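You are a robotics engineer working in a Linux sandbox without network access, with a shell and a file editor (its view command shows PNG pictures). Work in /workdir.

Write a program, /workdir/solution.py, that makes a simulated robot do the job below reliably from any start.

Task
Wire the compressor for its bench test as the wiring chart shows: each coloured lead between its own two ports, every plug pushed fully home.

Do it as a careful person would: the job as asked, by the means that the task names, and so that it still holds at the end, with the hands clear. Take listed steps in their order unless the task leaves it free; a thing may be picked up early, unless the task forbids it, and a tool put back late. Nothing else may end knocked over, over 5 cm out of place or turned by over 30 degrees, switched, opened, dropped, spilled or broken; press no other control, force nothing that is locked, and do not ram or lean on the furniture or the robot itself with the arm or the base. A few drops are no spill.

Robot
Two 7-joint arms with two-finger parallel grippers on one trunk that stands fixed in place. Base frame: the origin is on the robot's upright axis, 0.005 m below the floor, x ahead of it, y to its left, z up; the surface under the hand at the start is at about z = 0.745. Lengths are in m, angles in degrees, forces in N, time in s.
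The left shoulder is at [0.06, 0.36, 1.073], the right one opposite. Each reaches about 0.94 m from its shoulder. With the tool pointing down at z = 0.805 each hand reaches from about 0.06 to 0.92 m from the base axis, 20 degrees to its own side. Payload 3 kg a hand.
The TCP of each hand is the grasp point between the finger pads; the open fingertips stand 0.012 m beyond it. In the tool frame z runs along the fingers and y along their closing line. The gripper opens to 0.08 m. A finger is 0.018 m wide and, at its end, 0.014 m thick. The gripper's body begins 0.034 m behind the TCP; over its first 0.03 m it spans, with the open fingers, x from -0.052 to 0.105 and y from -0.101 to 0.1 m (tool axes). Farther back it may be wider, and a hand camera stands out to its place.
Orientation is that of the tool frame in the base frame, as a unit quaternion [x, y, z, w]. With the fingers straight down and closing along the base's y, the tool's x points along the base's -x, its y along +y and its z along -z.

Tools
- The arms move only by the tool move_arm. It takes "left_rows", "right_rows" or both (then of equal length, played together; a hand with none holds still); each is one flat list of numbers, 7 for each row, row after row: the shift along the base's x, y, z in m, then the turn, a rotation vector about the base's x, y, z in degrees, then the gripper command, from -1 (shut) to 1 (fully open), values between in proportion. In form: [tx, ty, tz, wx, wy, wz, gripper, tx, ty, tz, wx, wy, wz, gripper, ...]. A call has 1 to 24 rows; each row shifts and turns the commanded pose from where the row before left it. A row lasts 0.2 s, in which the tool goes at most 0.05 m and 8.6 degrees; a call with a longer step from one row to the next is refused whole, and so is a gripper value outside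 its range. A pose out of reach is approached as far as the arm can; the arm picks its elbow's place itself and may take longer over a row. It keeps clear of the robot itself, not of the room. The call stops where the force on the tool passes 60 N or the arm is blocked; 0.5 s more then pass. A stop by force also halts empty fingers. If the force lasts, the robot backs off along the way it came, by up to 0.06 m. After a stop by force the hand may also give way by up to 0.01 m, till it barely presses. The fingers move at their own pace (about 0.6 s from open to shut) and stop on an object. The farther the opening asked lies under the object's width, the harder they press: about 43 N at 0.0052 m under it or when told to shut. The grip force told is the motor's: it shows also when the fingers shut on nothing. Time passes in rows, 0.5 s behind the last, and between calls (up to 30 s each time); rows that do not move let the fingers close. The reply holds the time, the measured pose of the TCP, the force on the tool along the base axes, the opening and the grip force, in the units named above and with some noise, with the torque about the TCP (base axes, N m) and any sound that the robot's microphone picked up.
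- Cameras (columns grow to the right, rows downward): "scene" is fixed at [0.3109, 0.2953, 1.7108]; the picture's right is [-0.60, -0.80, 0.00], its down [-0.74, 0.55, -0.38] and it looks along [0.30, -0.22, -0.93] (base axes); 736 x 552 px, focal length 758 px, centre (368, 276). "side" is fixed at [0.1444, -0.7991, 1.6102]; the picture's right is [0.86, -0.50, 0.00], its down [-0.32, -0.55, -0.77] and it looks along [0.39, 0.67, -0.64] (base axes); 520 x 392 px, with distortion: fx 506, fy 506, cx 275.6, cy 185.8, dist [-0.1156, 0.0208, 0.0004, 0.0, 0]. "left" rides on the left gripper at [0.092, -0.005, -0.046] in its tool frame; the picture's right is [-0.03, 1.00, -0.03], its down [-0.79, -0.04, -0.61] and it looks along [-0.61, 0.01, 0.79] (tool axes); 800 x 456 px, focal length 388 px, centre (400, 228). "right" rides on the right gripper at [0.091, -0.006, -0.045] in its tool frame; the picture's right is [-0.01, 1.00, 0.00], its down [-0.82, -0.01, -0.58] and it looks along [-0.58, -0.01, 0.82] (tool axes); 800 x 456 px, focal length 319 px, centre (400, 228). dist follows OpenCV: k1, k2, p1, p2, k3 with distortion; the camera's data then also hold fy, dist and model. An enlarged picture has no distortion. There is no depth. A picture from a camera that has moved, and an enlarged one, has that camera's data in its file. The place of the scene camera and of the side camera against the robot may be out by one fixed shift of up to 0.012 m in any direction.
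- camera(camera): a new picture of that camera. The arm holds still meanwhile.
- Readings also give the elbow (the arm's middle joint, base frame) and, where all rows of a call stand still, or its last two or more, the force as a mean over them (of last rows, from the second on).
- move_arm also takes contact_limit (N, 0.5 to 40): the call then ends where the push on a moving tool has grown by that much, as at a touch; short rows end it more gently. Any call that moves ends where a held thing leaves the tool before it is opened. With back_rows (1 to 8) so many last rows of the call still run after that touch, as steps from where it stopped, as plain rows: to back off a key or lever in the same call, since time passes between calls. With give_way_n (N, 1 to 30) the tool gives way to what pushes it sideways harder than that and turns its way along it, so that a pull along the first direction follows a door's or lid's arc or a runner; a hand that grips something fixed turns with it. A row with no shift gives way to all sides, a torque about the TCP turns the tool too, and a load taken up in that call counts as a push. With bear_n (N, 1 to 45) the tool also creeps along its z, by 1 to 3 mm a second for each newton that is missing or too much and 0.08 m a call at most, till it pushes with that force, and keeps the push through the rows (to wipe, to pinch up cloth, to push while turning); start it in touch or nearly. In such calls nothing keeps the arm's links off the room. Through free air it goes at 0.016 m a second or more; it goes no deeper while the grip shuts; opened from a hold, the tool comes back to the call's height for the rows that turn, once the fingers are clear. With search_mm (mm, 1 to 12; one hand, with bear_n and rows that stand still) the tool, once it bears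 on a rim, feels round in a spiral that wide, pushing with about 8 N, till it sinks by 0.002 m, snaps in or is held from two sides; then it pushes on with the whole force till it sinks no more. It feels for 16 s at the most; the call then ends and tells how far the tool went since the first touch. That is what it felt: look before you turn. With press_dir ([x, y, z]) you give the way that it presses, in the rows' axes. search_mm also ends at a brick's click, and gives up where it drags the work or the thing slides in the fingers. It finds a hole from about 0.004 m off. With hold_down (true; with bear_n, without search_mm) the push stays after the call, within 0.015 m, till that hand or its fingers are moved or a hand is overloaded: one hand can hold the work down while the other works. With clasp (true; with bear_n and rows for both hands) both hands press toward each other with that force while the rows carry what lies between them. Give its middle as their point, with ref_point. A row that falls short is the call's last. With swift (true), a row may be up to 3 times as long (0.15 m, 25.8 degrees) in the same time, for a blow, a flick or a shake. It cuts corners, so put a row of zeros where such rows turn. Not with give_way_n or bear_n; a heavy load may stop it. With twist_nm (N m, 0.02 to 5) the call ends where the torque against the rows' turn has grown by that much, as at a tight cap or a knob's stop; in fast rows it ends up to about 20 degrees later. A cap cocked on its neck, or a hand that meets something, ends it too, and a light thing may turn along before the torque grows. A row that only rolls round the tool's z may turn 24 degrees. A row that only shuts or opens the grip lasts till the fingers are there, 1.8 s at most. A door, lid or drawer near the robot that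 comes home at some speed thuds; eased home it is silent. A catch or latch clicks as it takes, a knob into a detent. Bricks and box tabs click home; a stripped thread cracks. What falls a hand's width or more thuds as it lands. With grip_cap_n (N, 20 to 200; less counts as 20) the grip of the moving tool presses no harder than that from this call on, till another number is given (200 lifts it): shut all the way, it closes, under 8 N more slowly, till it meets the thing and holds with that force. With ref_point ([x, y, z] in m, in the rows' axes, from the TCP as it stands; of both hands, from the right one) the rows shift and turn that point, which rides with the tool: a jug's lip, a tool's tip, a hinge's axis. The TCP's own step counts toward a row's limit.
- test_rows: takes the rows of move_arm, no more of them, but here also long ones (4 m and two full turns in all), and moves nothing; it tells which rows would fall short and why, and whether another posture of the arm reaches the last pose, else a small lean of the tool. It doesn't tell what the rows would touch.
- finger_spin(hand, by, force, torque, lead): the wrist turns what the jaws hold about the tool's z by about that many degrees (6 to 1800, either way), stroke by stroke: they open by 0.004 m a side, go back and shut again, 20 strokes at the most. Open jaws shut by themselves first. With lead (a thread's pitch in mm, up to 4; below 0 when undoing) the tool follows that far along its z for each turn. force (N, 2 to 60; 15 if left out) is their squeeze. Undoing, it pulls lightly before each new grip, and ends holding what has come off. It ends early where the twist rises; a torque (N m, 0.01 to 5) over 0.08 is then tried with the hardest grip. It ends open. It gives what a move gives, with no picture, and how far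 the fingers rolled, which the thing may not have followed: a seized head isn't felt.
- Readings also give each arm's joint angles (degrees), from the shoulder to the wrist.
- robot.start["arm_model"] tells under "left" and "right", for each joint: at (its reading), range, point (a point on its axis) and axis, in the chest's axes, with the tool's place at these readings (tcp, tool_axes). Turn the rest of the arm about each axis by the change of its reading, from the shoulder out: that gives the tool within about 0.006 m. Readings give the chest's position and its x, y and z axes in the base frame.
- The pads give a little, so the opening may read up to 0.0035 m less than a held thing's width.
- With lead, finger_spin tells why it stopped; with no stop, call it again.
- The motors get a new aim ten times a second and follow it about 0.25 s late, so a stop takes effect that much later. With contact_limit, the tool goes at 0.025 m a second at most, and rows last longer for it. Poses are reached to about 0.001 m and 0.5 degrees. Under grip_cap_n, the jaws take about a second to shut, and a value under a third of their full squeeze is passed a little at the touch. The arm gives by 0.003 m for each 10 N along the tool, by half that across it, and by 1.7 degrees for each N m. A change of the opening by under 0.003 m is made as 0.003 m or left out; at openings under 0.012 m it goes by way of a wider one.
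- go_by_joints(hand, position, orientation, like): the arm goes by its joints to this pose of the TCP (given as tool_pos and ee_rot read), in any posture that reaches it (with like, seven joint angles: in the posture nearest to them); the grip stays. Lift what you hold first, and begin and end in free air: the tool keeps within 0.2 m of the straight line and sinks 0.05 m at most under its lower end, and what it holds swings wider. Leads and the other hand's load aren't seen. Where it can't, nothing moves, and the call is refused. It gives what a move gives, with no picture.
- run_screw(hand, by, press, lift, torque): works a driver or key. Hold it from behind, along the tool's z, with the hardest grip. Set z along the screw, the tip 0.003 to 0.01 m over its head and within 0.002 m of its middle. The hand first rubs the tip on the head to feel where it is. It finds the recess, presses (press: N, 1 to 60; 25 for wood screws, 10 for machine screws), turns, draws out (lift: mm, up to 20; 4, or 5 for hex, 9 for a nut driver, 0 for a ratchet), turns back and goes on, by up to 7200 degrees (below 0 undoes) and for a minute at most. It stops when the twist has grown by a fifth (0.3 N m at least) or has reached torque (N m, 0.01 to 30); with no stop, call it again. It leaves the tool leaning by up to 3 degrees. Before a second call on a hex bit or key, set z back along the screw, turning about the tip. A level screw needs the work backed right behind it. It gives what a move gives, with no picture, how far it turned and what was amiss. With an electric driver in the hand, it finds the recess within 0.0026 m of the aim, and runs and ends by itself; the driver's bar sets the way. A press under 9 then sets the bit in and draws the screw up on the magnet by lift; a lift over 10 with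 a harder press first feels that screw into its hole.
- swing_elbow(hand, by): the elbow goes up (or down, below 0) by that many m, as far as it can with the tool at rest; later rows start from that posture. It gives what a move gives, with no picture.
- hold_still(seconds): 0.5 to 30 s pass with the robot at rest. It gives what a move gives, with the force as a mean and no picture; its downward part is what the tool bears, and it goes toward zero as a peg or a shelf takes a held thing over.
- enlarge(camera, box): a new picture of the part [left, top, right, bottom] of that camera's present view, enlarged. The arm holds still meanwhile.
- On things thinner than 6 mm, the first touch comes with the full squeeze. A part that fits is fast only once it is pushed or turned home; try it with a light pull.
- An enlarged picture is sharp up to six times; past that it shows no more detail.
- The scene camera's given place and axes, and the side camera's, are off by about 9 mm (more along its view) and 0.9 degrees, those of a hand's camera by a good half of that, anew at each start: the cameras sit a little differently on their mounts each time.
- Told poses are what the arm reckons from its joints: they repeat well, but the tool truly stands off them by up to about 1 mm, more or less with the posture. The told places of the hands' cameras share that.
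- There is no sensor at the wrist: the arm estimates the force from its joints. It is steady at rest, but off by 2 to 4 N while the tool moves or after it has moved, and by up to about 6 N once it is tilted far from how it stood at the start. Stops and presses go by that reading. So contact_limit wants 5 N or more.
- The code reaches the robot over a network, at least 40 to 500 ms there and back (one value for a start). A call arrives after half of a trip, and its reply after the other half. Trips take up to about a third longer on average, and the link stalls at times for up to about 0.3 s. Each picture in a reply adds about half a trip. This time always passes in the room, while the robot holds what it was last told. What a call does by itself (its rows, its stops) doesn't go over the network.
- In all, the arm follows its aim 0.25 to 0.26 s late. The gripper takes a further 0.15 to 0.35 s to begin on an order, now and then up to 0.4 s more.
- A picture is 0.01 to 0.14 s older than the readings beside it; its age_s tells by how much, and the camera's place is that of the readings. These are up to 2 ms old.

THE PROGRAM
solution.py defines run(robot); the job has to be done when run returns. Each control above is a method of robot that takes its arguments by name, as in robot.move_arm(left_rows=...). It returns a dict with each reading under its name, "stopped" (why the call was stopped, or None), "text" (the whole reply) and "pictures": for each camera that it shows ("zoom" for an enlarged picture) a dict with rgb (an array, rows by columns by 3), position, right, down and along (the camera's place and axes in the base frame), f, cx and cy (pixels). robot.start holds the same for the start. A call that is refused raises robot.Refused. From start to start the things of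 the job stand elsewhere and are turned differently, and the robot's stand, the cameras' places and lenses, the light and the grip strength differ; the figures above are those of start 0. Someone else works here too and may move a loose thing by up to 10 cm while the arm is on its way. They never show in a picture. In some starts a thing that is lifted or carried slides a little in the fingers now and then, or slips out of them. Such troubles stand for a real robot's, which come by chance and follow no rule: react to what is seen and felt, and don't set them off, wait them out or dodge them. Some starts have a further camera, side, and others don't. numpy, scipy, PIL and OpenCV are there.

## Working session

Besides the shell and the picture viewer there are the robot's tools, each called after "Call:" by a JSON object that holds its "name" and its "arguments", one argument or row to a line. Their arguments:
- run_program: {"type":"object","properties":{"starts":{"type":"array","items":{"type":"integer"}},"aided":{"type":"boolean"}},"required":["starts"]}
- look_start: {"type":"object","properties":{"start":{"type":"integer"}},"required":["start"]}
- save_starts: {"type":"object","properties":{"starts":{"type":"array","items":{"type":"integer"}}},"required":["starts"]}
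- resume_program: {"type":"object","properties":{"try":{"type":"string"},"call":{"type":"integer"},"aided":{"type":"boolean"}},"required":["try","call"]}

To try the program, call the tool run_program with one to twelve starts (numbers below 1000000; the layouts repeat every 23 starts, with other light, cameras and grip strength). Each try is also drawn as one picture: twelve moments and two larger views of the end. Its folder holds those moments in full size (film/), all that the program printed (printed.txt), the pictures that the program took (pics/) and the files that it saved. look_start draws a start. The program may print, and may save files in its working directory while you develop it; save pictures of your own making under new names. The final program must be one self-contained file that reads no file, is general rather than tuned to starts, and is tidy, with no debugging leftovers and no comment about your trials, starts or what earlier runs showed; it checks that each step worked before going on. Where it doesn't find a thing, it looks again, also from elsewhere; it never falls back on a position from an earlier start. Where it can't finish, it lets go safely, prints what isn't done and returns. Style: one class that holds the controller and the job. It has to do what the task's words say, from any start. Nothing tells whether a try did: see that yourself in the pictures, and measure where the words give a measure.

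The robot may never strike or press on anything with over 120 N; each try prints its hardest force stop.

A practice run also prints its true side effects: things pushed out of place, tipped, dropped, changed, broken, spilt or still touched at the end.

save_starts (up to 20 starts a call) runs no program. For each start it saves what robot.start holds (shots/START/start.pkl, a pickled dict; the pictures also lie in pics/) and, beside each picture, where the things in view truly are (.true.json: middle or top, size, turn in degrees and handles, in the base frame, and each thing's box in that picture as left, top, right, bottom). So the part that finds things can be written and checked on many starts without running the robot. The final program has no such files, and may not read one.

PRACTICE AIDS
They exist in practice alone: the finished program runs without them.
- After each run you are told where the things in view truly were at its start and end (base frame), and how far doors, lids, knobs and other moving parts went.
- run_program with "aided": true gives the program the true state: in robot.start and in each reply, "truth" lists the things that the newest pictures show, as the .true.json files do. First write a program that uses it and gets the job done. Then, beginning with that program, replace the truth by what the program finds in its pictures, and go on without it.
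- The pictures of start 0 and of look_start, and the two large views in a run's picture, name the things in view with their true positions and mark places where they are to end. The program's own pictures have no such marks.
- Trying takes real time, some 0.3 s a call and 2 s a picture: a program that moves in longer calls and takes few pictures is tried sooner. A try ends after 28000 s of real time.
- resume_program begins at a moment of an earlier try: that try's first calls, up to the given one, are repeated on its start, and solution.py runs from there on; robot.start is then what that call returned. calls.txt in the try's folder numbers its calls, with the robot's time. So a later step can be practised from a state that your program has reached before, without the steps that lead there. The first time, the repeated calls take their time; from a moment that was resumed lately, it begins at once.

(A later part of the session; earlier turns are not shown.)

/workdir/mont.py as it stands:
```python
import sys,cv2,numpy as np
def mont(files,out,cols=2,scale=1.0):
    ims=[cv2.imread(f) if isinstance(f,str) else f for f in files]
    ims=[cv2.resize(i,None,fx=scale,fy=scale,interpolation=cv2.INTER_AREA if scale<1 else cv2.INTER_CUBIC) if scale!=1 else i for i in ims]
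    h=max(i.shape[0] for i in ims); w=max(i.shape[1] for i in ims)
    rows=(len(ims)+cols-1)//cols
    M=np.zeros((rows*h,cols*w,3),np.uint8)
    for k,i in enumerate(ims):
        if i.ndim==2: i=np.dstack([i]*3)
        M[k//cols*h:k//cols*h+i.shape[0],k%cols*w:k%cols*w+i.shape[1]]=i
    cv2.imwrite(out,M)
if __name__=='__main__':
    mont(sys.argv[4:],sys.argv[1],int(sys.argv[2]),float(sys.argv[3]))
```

View /workdir/v/a.png

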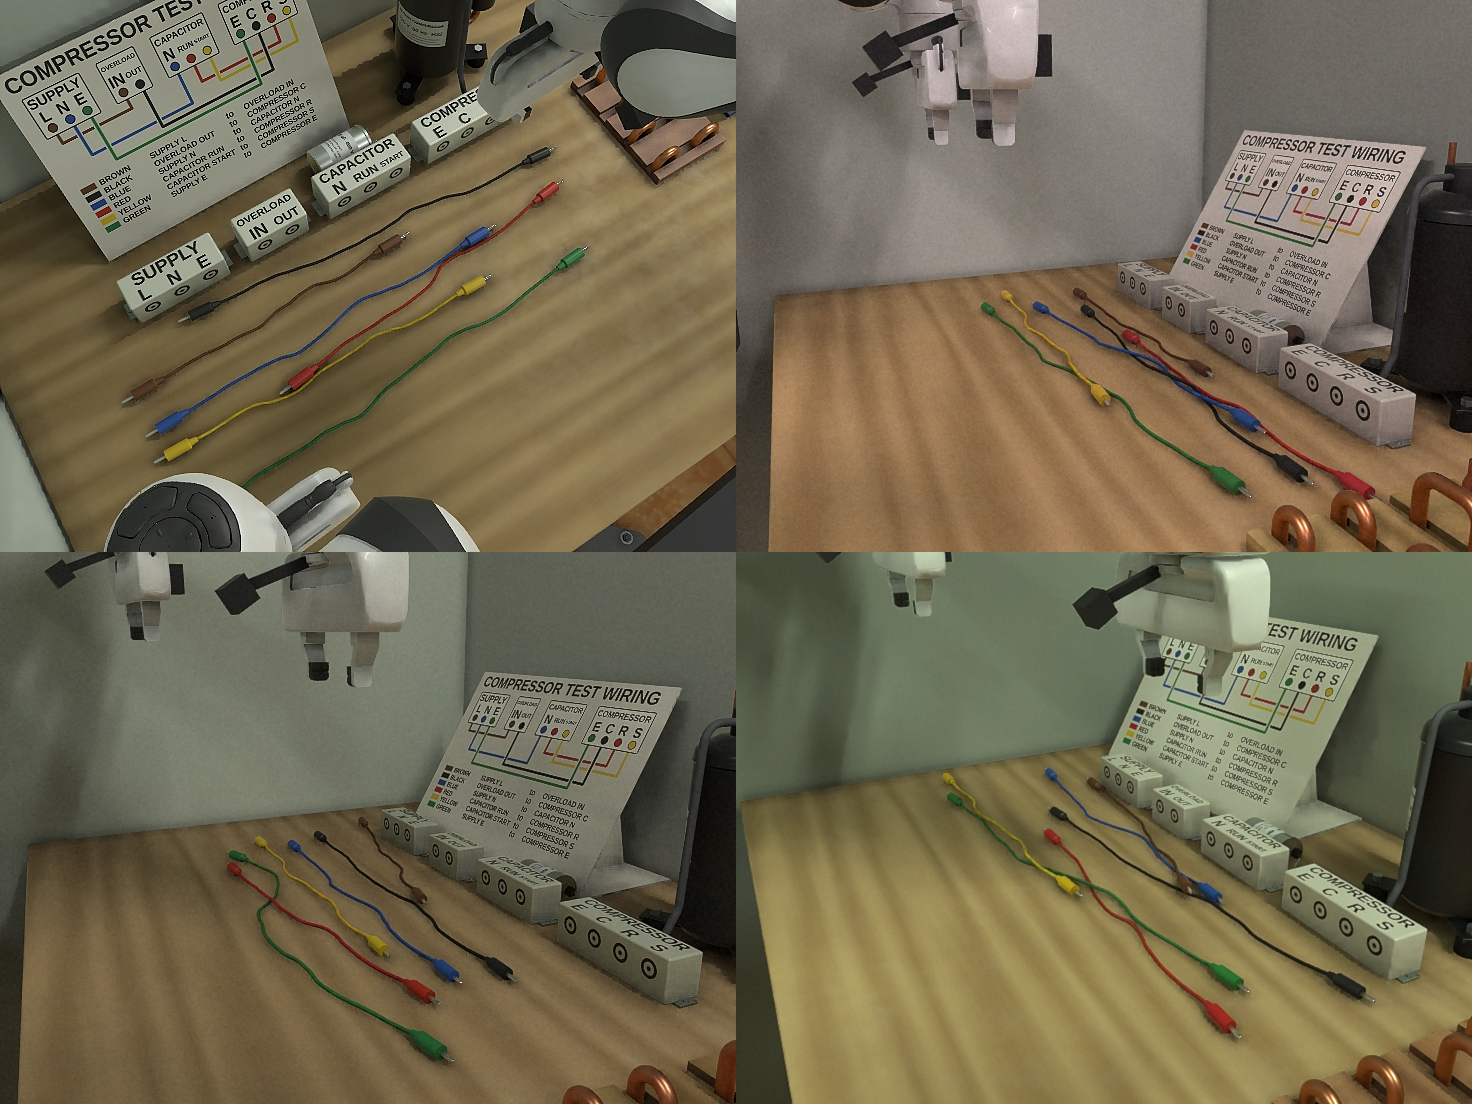

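View /workdir/v/b.png

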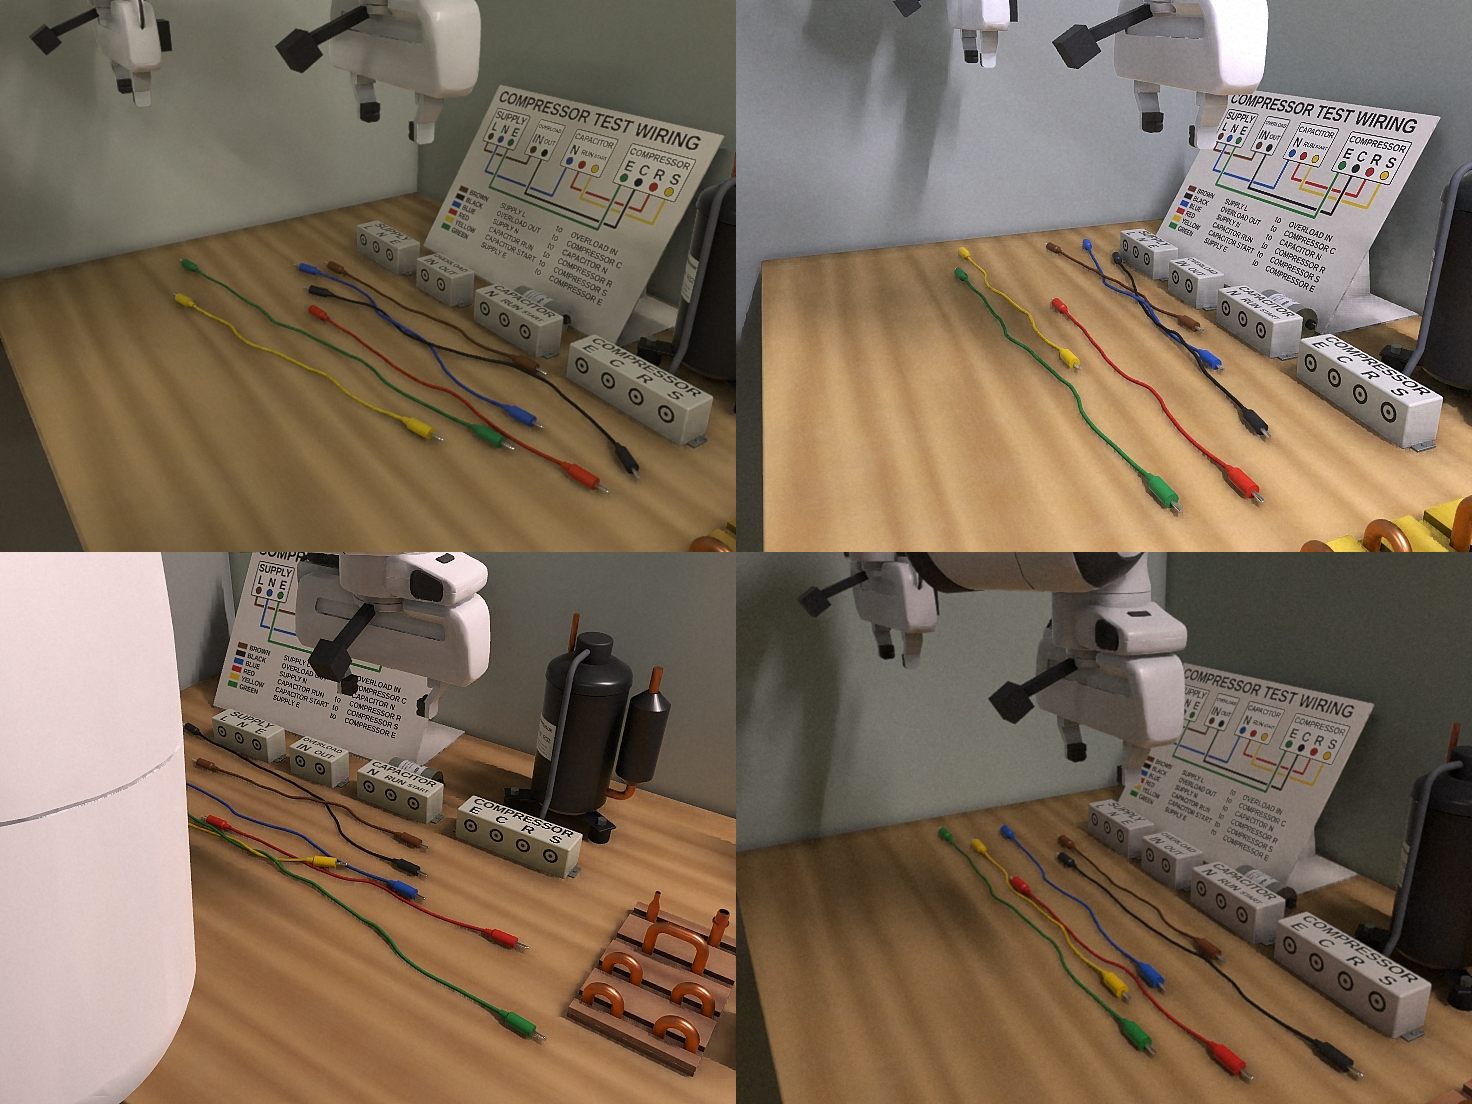

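View /workdir/v/c.png

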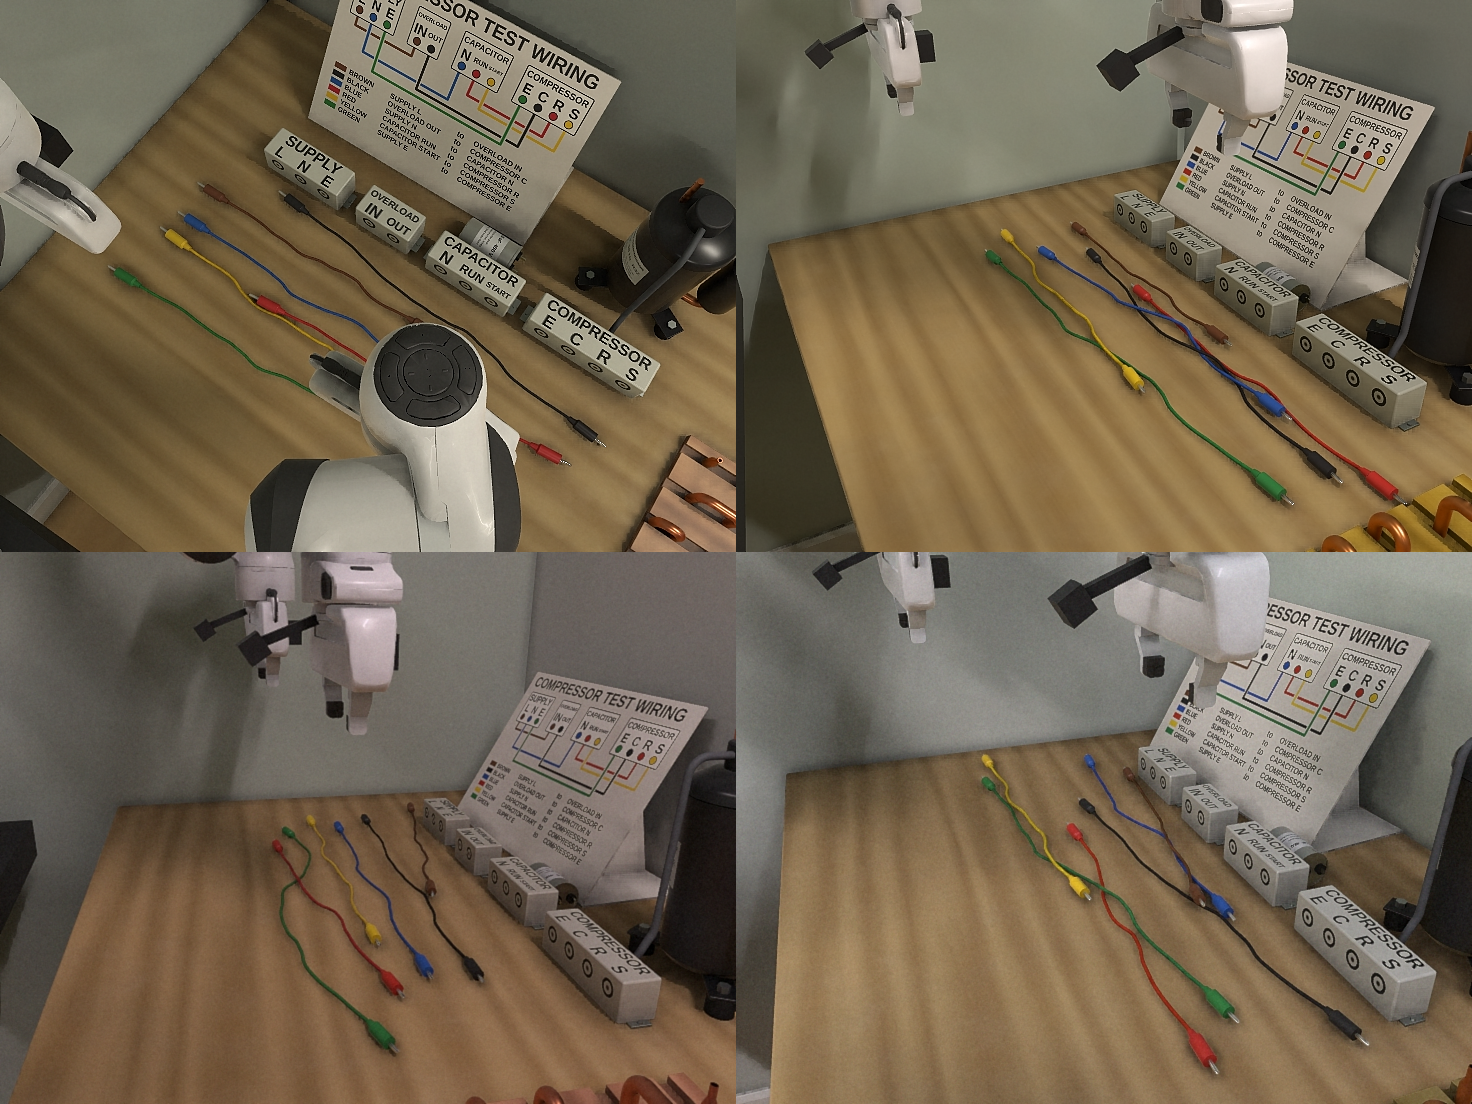

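```bash
cd /workdir; python3 mont.py v/a.png 3 0.85 shots/{8,9,10,11,12,13,14,15,16}/pics/000_scene.png
python3 mont.py v/b.png 3 0.85 shots/{17,18,19,20,21,22,30,35,39}/pics/000_scene.png
python3 - <<'E'
import pickle,json,glob,numpy as np
np.set_printoptions(precision=3,suppress=True,linewidth=200)
for s in range(40):
    d=pickle.load(open(f'shots/{s}/start.pkl','rb'))
    P=d['pictures']
    print(s,d['left_tool_pos'],d['right_tool_pos'],d['right_ee_rot'],'f',P['left']['f'],P['right']['f'],P['left']['rgb'].shape,P['right']['rgb'].shape,'dist' in P['left'],'dist' in P['right'],'dist' in P['scene'],'side' in P,P['scene']['position'])
E
```

```text
0 [0.3925, 0.3626, 1.0192] [0.6, -0.1431, 1.0465] [0.0, 1.0, 0.0, 0.0] f 388.2 318.9 (456, 800, 3) (456, 800, 3) False False False True [0.311 0.295 1.711]
1 [0.4694, 0.3433, 1.0043] [0.4819, -0.0563, 1.0304] [0.0, 1.0, 0.0, 0.0] f 329.9 327.5 (456, 800, 3) (456, 800, 3) False False False True [ 0.373 -0.745  1.07 ]
2 [0.458, 0.3205, 1.0609] [0.5694, -0.0372, 1.0255] [0.001, 1.0, 0.0, 0.0] f 379.8 334.1 (456, 800, 3) (456, 800, 3) False False False True [ 0.277 -0.674  1.068]
3 [0.4951, 0.3702, 1.0541] [0.6476, -0.0041, 1.0178] [0.0, 1.0, 0.0, 0.0] f 386.1 367.0 (456, 800, 3) (456, 800, 3) False False False True [ 0.238 -0.596  1.176]
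4 [0.4427, 0.3706, 1.0341] [0.5926, -0.0229, 1.0563] [-0.001, 1.0, 0.0, 0.0] f 339.5 356.3 (456, 800, 3) (456, 800, 3) False False False True [ 0.243 -0.615  1.207]
5 [0.5564, 0.3489, 1.0585] [0.6131, -0.1204, 1.0225] [0.0, 1.0, 0.0, 0.0] f 365.8 340.1 (456, 800, 3) (456, 800, 3) False False False True [ 0.31  -0.696  1.101]
6 [0.5463, 0.2978, 1.1098] [0.6117, -0.1447, 1.0236] [0.0, 1.0, 0.0, 0.0] f 389.1 395.6 (456, 800, 3) (456, 800, 3) False False False True [ 0.026 -0.522  1.356]
7 [0.4616, 0.3263, 1.0576] [0.5366, -0.0239, 0.9937] [0.0, 1.0, 0.0, 0.0] f 377.6 376.4 (456, 800, 3) (456, 800, 3) False False False True [ 0.155 -0.6    1.19 ]
8 [0.5157, 0.3323, 1.0606] [0.6078, -0.1065, 1.0747] [0.0, 1.0, 0.0, 0.0] f 326.5 319.9 (456, 800, 3) (456, 800, 3) False False False True [ 0.244 -0.774  1.071]
9 [0.5426, 0.3741, 1.0404] [0.5375, -0.1016, 1.0104] [0.0, 1.0, -0.001, -0.001] f 368.0 344.0 (456, 800, 3) (456, 800, 3) False False False True [ 0.497 -0.715  1.094]
10 [0.5144, 0.4214, 1.028] [0.5122, -0.089, 1.0199] [0.0, 1.0, 0.0, 0.0] f 388.3 400.0 (456, 800, 3) (456, 800, 3) False False False True [ 0.331 -0.722  1.074]
11 [0.3788, 0.3486, 1.0317] [0.484, -0.0364, 1.0026] [0.0, 1.0, -0.001, 0.002] f 354.9 365.0 (456, 800, 3) (456, 800, 3) False False False True [ 0.337 -0.681  1.111]
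12 [0.5082, 0.4411, 1.0296] [0.4807, -0.0656, 0.9927] [-0.001, 1.0, 0.0, 0.0] f 399.6 334.6 (456, 800, 3) (456, 800, 3) False False False True [ 0.26  -0.625  1.23 ]
13 [0.3954, 0.4384, 1.0946] [0.4839, -0.04, 1.034] [0.0, 1.0, 0.0, -0.001] f 359.8 403.8 (456, 800, 3) (456, 800, 3) False False False True [ 0.277 -0.647  1.169]
14 [0.4058, 0.4216, 1.0494] [0.548, -0.0277, 1.0185] [-0.001, 1.0, 0.0, 0.0] f 391.1 327.2 (456, 800, 3) (456, 800, 3) False False False True [0.369 0.386 1.732]
15 [0.4245, 0.4454, 1.0912] [0.5609, -0.0334, 1.0247] [0.0, 1.0, 0.0, 0.0] f 371.9 402.2 (456, 800, 3) (456, 800, 3) False False False True [ 0.244 -0.634  1.104]
16 [0.4641, 0.3088, 1.0455] [0.4093, -0.0334, 1.0937] [0.0, 1.0, 0.0, 0.0] f 381.9 371.3 (456, 800, 3) (456, 800, 3) False False False True [ 0.238 -0.703  1.072]
17 [0.4504, 0.3004, 1.0163] [0.4815, -0.0574, 1.0108] [0.0, 1.0, 0.001, 0.0] f 324.7 385.5 (456, 800, 3) (456, 800, 3) False False False True [ 0.231 -0.636  1.112]
18 [0.5461, 0.3231, 1.0076] [0.4072, -0.0522, 1.0481] [0.0, 1.0, 0.0, 0.0] f 339.4 380.9 (456, 800, 3) (456, 800, 3) False False False True [ 0.43  -0.062  1.73 ]
19 [0.3831, 0.4113, 1.018] [0.4849, -0.0043, 1.0899] [0.0, 1.0, 0.0, 0.0] f 326.6 392.2 (456, 800, 3) (456, 800, 3) False False False True [0.275 0.375 1.725]
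20 [0.4731, 0.3795, 1.1088] [0.607, -0.1035, 1.0641] [0.0, 1.0, 0.0, 0.0] f 403.9 368.5 (456, 800, 3) (456, 800, 3) False False False True [ 0.306 -0.671  1.095]
21 [0.4325, 0.3888, 1.0663] [0.4829, -0.0515, 1.0138] [0.001, 1.0, 0.0, 0.001] f 322.2 385.5 (456, 800, 3) (456, 800, 3) False False False True [ 0.366 -0.674  1.092]
22 [0.4094, 0.3176, 1.0736] [0.4071, -0.0551, 1.0591] [0.001, 1.0, 0.0, 0.0] f 348.7 341.5 (456, 800, 3) (456, 800, 3) False False False True [ 0.381 -0.689  1.087]
23 [0.4722, 0.3559, 1.1067] [0.4832, -0.0442, 1.0016] [-0.001, 1.0, 0.0, 0.0] f 345.3 335.1 (456, 800, 3) (456, 800, 3) False False False True [ 0.375 -0.069  1.74 ]
24 [0.4302, 0.3853, 0.9913] [0.6626, -0.036, 1.038] [0.0, 1.0, 0.0, 0.0] f 325.9 318.0 (456, 800, 3) (456, 800, 3) False False False True [ 0.29  -0.655  1.26 ]
25 [0.5517, 0.3636, 0.9941] [0.5766, -0.0313, 0.9964] [-0.003, 1.0, -0.001, 0.001] f 400.7 380.7 (456, 800, 3) (456, 800, 3) False False False True [ 0.423 -0.713  1.113]
26 [0.4558, 0.4002, 1.0078] [0.6138, -0.0395, 1.0383] [-0.001, 1.0, 0.0, 0.0] f 352.6 340.6 (456, 800, 3) (456, 800, 3) False False False True [ 0.324 -0.618  1.212]
27 [0.5457, 0.4226, 1.0956] [0.5664, -0.1231, 1.0972] [0.0, 1.0, -0.001, 0.0] f 360.1 374.0 (456, 800, 3) (456, 800, 3) False False False True [ 0.167 -0.632  1.097]
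28 [0.4584, 0.3175, 1.0338] [0.4784, -0.0801, 1.0701] [-0.001, 1.0, 0.0, 0.0] f 354.1 370.6 (456, 800, 3) (456, 800, 3) False False False True [ 0.263 -0.65   1.195]
29 [0.5316, 0.3449, 1.0882] [0.6875, -0.1269, 1.0969] [0.0, 1.0, 0.0, 0.0] f 324.6 348.5 (456, 800, 3) (456, 800, 3) False False False True [ 0.259 -0.756  1.229]
30 [0.4705, 0.3937, 1.0052] [0.4818, -0.0538, 1.0201] [-0.001, 1.0, 0.0, -0.001] f 400.9 385.0 (456, 800, 3) (456, 800, 3) False False False True [0.297 0.296 1.727]
31 [0.4865, 0.2682, 0.993] [0.5356, -0.0999, 1.0931] [0.0, 1.0, 0.0, -0.001] f 329.1 372.5 (456, 800, 3) (456, 800, 3) False False False True [ 0.078 -0.648  1.184]
32 [0.5581, 0.3878, 1.0686] [0.5755, -0.0385, 1.0115] [0.0, 1.0, 0.001, 0.0] f 349.7 331.1 (456, 800, 3) (456, 800, 3) False False False True [ 0.521 -0.666  1.261]
33 [0.4372, 0.3629, 1.0686] [0.6299, -0.1171, 1.0099] [0.0, 1.0, 0.0, 0.0] f 401.5 379.4 (456, 800, 3) (456, 800, 3) False False False True [0.429 0.302 1.697]
34 [0.5141, 0.4054, 1.0214] [0.4812, -0.0631, 1.0202] [0.0, 1.0, 0.0, 0.0] f 373.2 341.8 (456, 800, 3) (456, 800, 3) False False False True [ 0.343 -0.683  1.111]
35 [0.4145, 0.3764, 1.0365] [0.4084, -0.043, 1.0879] [0.0, 1.0, 0.0, 0.0] f 354.4 367.3 (456, 800, 3) (456, 800, 3) False False False True [ 0.405 -0.726  1.065]
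36 [0.4813, 0.4781, 1.0736] [0.6678, 0.0039, 1.0179] [0.0, 1.0, 0.0, 0.0] f 359.3 330.8 (456, 800, 3) (456, 800, 3) False False False True [ 0.373 -0.673  1.199]
37 [0.5346, 0.3972, 1.0448] [0.5822, -0.0032, 1.0456] [0.0, 1.0, 0.0, 0.0] f 343.0 319.0 (456, 800, 3) (456, 800, 3) False False False True [ 0.225 -0.606  1.188]
38 [0.5364, 0.4347, 1.0998] [0.679, -0.0336, 1.031] [0.0, 1.0, 0.0, 0.001] f 336.8 400.6 (456, 800, 3) (456, 800, 3) False False False True [ 0.142 -0.542  1.216]
39 [0.449, 0.308, 1.0444] [0.4084, -0.0404, 1.0936] [0.0, 1.0, 0.0, 0.0] f 373.2 356.6 (456, 800, 3) (456, 800, 3) False False False True [ 0.371 -0.085  1.76 ]
```

View /workdir/v/a.png

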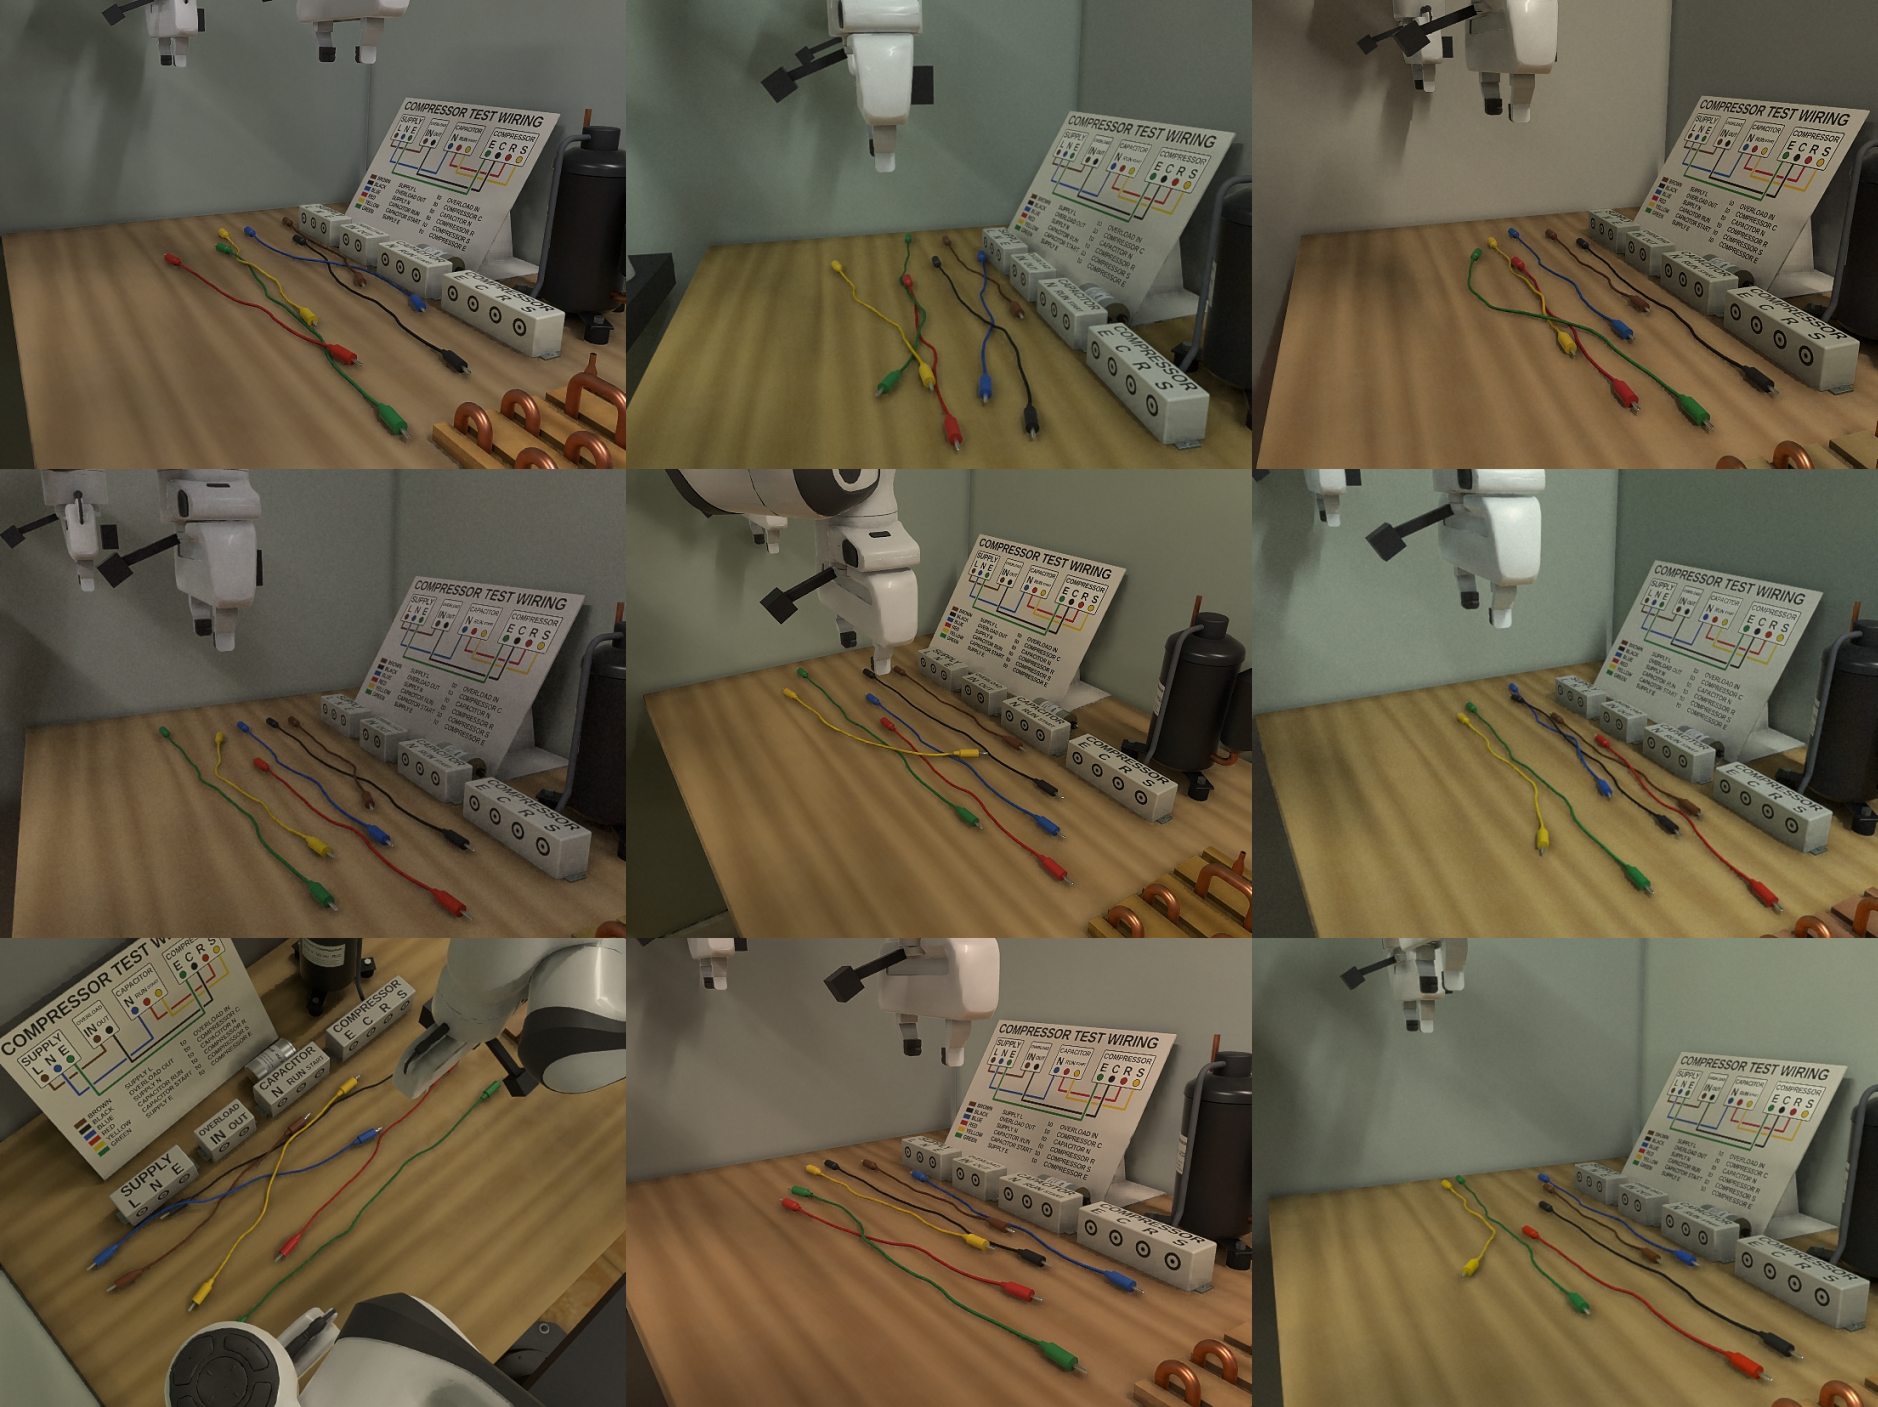

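View /workdir/v/b.png

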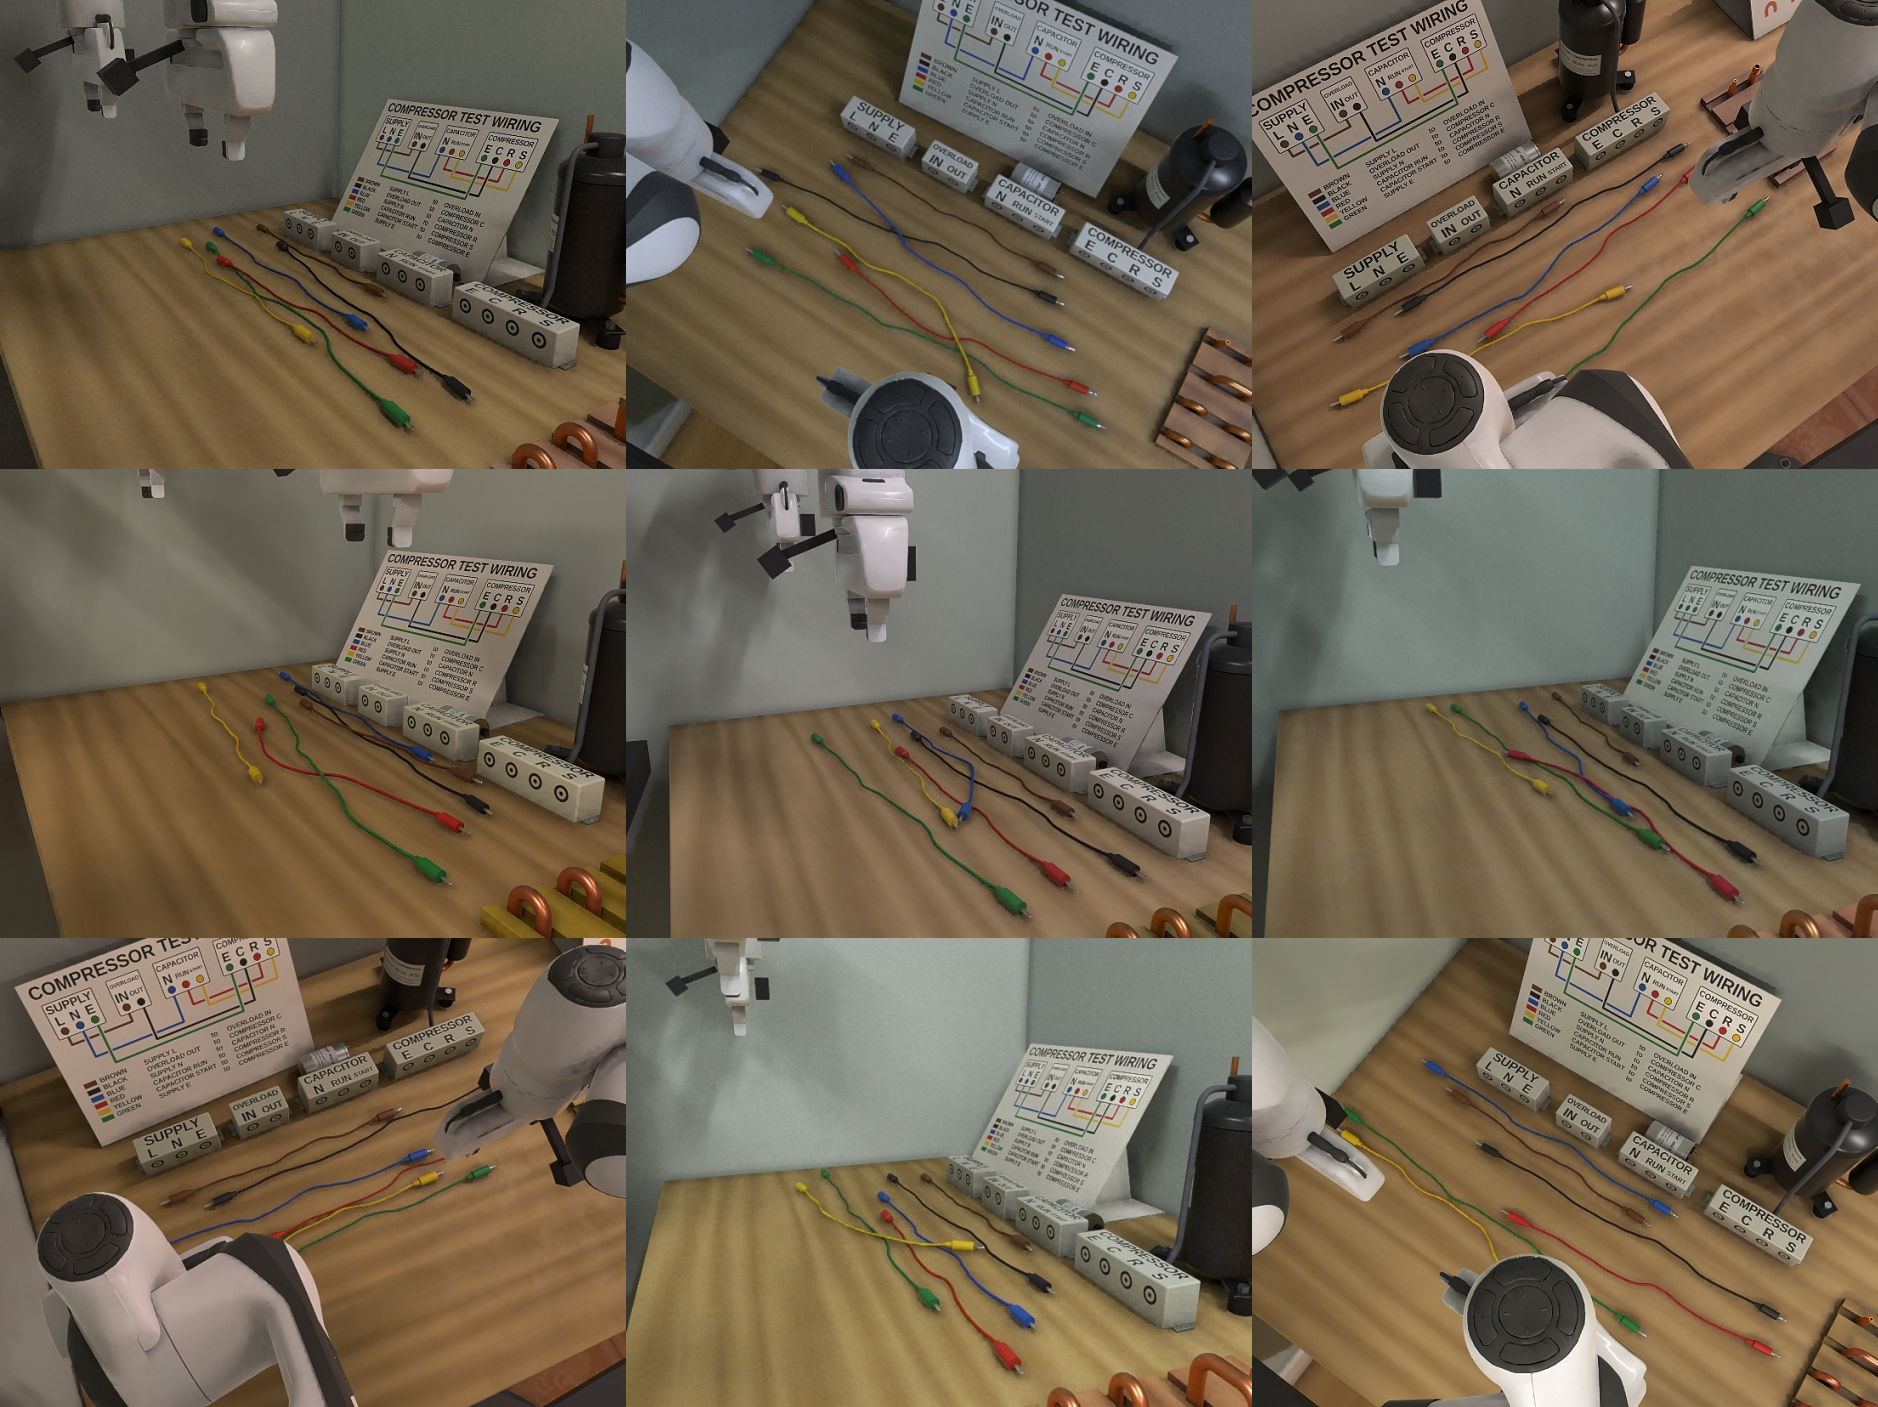

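```bash
cd /workdir; python3 - <<'E'
import pickle,json,glob,numpy as np
names=set()
for s in list(range(27)):
    T={}
    for f in glob.glob(f'shots/{s}/pics/*.true.json'):
        for t in json.load(open(f))['things']:
            names.add(t['name'])
            T[(t['name'],tuple(t['centre']))]=t
    print(s,' '.join(f"{k[0][:3]}({k[1][0]:.2f},{k[1][1]:.2f})" for k,t in sorted(T.items()) if 'plug' in k[0]), sorted(set(k[1][2] for k in T if 'plug' in k[0])), set(tuple(t['size']) for k,t in T.items() if 'plug' in k[0]))
print(names)
E
python3 mont.py v/a.png 2 1 shots/{0,3,14}/pics/000_{left,right}.png
```

```text
0 bla(0.65,-0.25) bla(0.73,0.28) blu(0.60,-0.09) blu(0.62,0.39) bro(0.66,0.01) bro(0.68,0.39) red(0.57,0.23) red(0.60,-0.22) yel(0.55,-0.04) yel(0.59,0.40) [0.752] {(0.014, 0.014, 0.055)}
1 bla(0.67,0.29) bla(0.71,-0.23) blu(0.61,0.33) blu(0.71,-0.13) bro(0.69,0.40) bro(0.73,0.02) red(0.69,0.16) red(0.74,-0.28) yel(0.57,0.42) yel(0.59,-0.02) [0.741] {(0.013, 0.013, 0.05)}
2 bla(0.69,-0.14) bla(0.72,0.38) blu(0.64,-0.12) blu(0.66,0.35) bro(0.72,0.07) bro(0.82,0.43) red(0.55,0.28) red(0.60,-0.15) yel(0.61,-0.04) yel(0.62,0.40) [0.739] {(0.013, 0.013, 0.048)}
3 bla(0.67,0.33) bla(0.72,-0.20) blu(0.71,0.01) blu(0.73,0.49) bro(0.70,0.04) bro(0.77,0.41) red(0.58,-0.18) red(0.62,0.26) yel(0.57,0.55) yel(0.58,0.11) [0.748, 0.749, 0.752] {(0.013, 0.013, 0.05)}
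4 bla(0.64,0.26) bla(0.74,-0.23) blu(0.66,0.34) blu(0.70,-0.12) bro(0.70,0.33) bro(0.77,-0.04) red(0.61,0.20) red(0.69,-0.23) yel(0.47,0.33) yel(0.59,-0.09) [0.749] {(0.012, 0.012, 0.048)}
5 bla(0.68,-0.19) bla(0.76,0.33) blu(0.71,-0.05) blu(0.74,0.42) bro(0.68,0.42) bro(0.74,0.05) red(0.61,0.17) red(0.61,-0.27) yel(0.54,0.44) yel(0.56,0.01) [0.748] {(0.013, 0.013, 0.048)}
6 bla(0.68,-0.14) bla(0.81,0.36) blu(0.64,-0.16) blu(0.68,0.31) bro(0.73,0.26) bro(0.73,-0.12) red(0.62,0.14) red(0.63,-0.30) yel(0.61,0.38) yel(0.63,-0.05) [0.755, 0.756] {(0.013, 0.013, 0.049)}
7 bla(0.65,-0.25) bla(0.67,0.28) blu(0.59,-0.05) blu(0.65,0.43) bro(0.68,-0.04) bro(0.71,0.34) red(0.57,-0.20) red(0.57,0.24) yel(0.55,-0.04) yel(0.58,0.40) [0.744] {(0.014, 0.014, 0.053)}
8 bla(0.68,-0.26) bla(0.72,0.27) blu(0.66,0.35) blu(0.74,-0.10) bro(0.71,0.02) bro(0.76,0.40) red(0.48,0.23) red(0.57,-0.20) yel(0.58,-0.08) yel(0.61,0.36) [0.742] {(0.014, 0.014, 0.053)}
9 bla(0.66,0.34) bla(0.67,-0.19) blu(0.64,-0.12) blu(0.75,0.35) bro(0.70,0.46) bro(0.74,0.09) red(0.59,-0.20) red(0.60,0.25) yel(0.48,0.35) yel(0.58,-0.08) [0.742, 0.743] {(0.014, 0.014, 0.053)}
10 bla(0.73,-0.27) bla(0.76,0.27) blu(0.66,-0.10) blu(0.66,0.38) bro(0.72,-0.04) bro(0.73,0.35) red(0.59,-0.24) red(0.61,0.20) yel(0.58,-0.11) yel(0.61,0.33) [0.745] {(0.014, 0.014, 0.053)}
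11 bla(0.68,0.40) bla(0.74,-0.13) blu(0.63,0.40) blu(0.66,-0.08) bro(0.69,0.01) bro(0.72,0.39) red(0.60,0.20) red(0.66,-0.23) yel(0.57,0.35) yel(0.59,-0.08) [0.748] {(0.013, 0.013, 0.051)}
12 bla(0.68,0.39) bla(0.74,-0.14) blu(0.63,0.28) blu(0.68,-0.20) bro(0.74,0.37) bro(0.77,-0.01) red(0.62,0.17) red(0.63,-0.27) yel(0.50,0.38) yel(0.69,0.01) [0.743] {(0.014, 0.014, 0.052)}
13 bla(0.71,-0.08) bla(0.71,0.45) blu(0.68,0.04) blu(0.73,0.51) bro(0.74,0.32) bro(0.76,-0.06) red(0.72,-0.24) red(0.76,0.19) yel(0.55,-0.05) yel(0.58,0.39) [0.741] {(0.013, 0.013, 0.05)}
14 bla(0.66,-0.18) bla(0.73,0.34) blu(0.61,0.02) blu(0.75,0.48) bro(0.70,0.48) bro(0.71,0.09) red(0.56,0.26) red(0.61,-0.19) yel(0.60,0.40) yel(0.70,-0.02) [0.748] {(0.014, 0.014, 0.054)}
15 bla(0.60,0.48) bla(0.70,-0.05) blu(0.72,0.34) blu(0.75,-0.15) bro(0.67,0.45) bro(0.72,0.07) red(0.48,0.30) red(0.64,-0.11) yel(0.56,0.46) yel(0.66,0.03) [0.756] {(0.014, 0.014, 0.054)}
16 bla(0.65,0.25) bla(0.67,-0.28) blu(0.72,-0.05) blu(0.72,0.43) bro(0.69,-0.02) bro(0.70,0.36) red(0.57,0.14) red(0.61,-0.29) yel(0.45,0.05) yel(0.54,0.47) [0.741] {(0.013, 0.013, 0.05)}
17 bla(0.68,-0.24) bla(0.74,0.29) blu(0.68,-0.05) blu(0.68,0.43) bro(0.76,0.41) bro(0.77,0.03) red(0.62,0.27) red(0.66,-0.17) yel(0.60,0.39) yel(0.60,-0.04) [0.751] {(0.013, 0.013, 0.05)}
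18 bla(0.66,0.39) bla(0.68,-0.14) blu(0.62,-0.19) blu(0.72,0.28) bro(0.72,-0.12) bro(0.75,0.26) red(0.57,-0.25) red(0.58,0.19) yel(0.49,-0.10) yel(0.61,0.31) [0.737] {(0.013, 0.013, 0.052)}
19 bla(0.67,0.43) bla(0.70,-0.10) blu(0.60,0.45) blu(0.67,-0.02) bro(0.67,0.53) bro(0.71,0.15) red(0.56,0.34) red(0.65,-0.10) yel(0.53,0.13) yel(0.58,0.57) [0.755] {(0.014, 0.014, 0.053)}
20 bla(0.72,0.40) bla(0.74,-0.12) blu(0.73,0.52) blu(0.77,0.04) bro(0.70,0.32) bro(0.78,-0.05) red(0.60,0.25) red(0.69,-0.15) yel(0.53,0.06) yel(0.56,0.50) [0.753] {(0.013, 0.013, 0.05)}
21 bla(0.64,0.32) bla(0.73,-0.20) blu(0.61,-0.01) blu(0.64,0.45) bro(0.70,0.33) bro(0.74,-0.05) red(0.59,0.24) red(0.65,-0.19) yel(0.59,0.42) yel(0.59,-0.03) [0.753] {(0.013, 0.013, 0.052)}
22 bla(0.67,0.36) bla(0.75,-0.16) blu(0.66,0.45) blu(0.67,-0.02) bro(0.74,0.51) bro(0.74,0.13) red(0.58,0.20) red(0.69,-0.22) yel(0.49,0.49) yel(0.59,0.06) [0.748, 0.749] {(0.013, 0.013, 0.048)}
23 bla(0.65,-0.25) bla(0.73,0.28) blu(0.60,-0.09) blu(0.62,0.39) bro(0.66,0.01) bro(0.68,0.39) red(0.57,0.23) red(0.60,-0.22) yel(0.55,-0.04) yel(0.59,0.40) [0.752] {(0.014, 0.014, 0.055)}
24 bla(0.67,0.29) bla(0.71,-0.23) blu(0.61,0.33) blu(0.71,-0.13) bro(0.69,0.40) bro(0.73,0.02) red(0.69,0.16) red(0.74,-0.28) yel(0.57,0.42) yel(0.59,-0.02) [0.741] {(0.013, 0.013, 0.05)}
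25 bla(0.69,-0.14) bla(0.72,0.38) blu(0.64,-0.12) blu(0.66,0.35) bro(0.72,0.07) bro(0.82,0.43) red(0.55,0.28) red(0.60,-0.15) yel(0.61,-0.04) yel(0.62,0.40) [0.739] {(0.013, 0.013, 0.048)}
26 bla(0.67,0.33) bla(0.72,-0.20) blu(0.71,0.01) blu(0.73,0.49) bro(0.70,0.04) bro(0.77,0.41) red(0.58,-0.18) red(0.62,0.26) yel(0.57,0.55) yel(0.58,0.11) [0.748, 0.749, 0.752] {(0.013, 0.013, 0.05)}
{'black test lead', 'red test lead', 'red test plug', 'brown test plug', 'black test plug', 'blue test lead', 'yellow test lead', 'yellow test plug', 'green test lead', 'brown test lead', 'blue test plug'}
```

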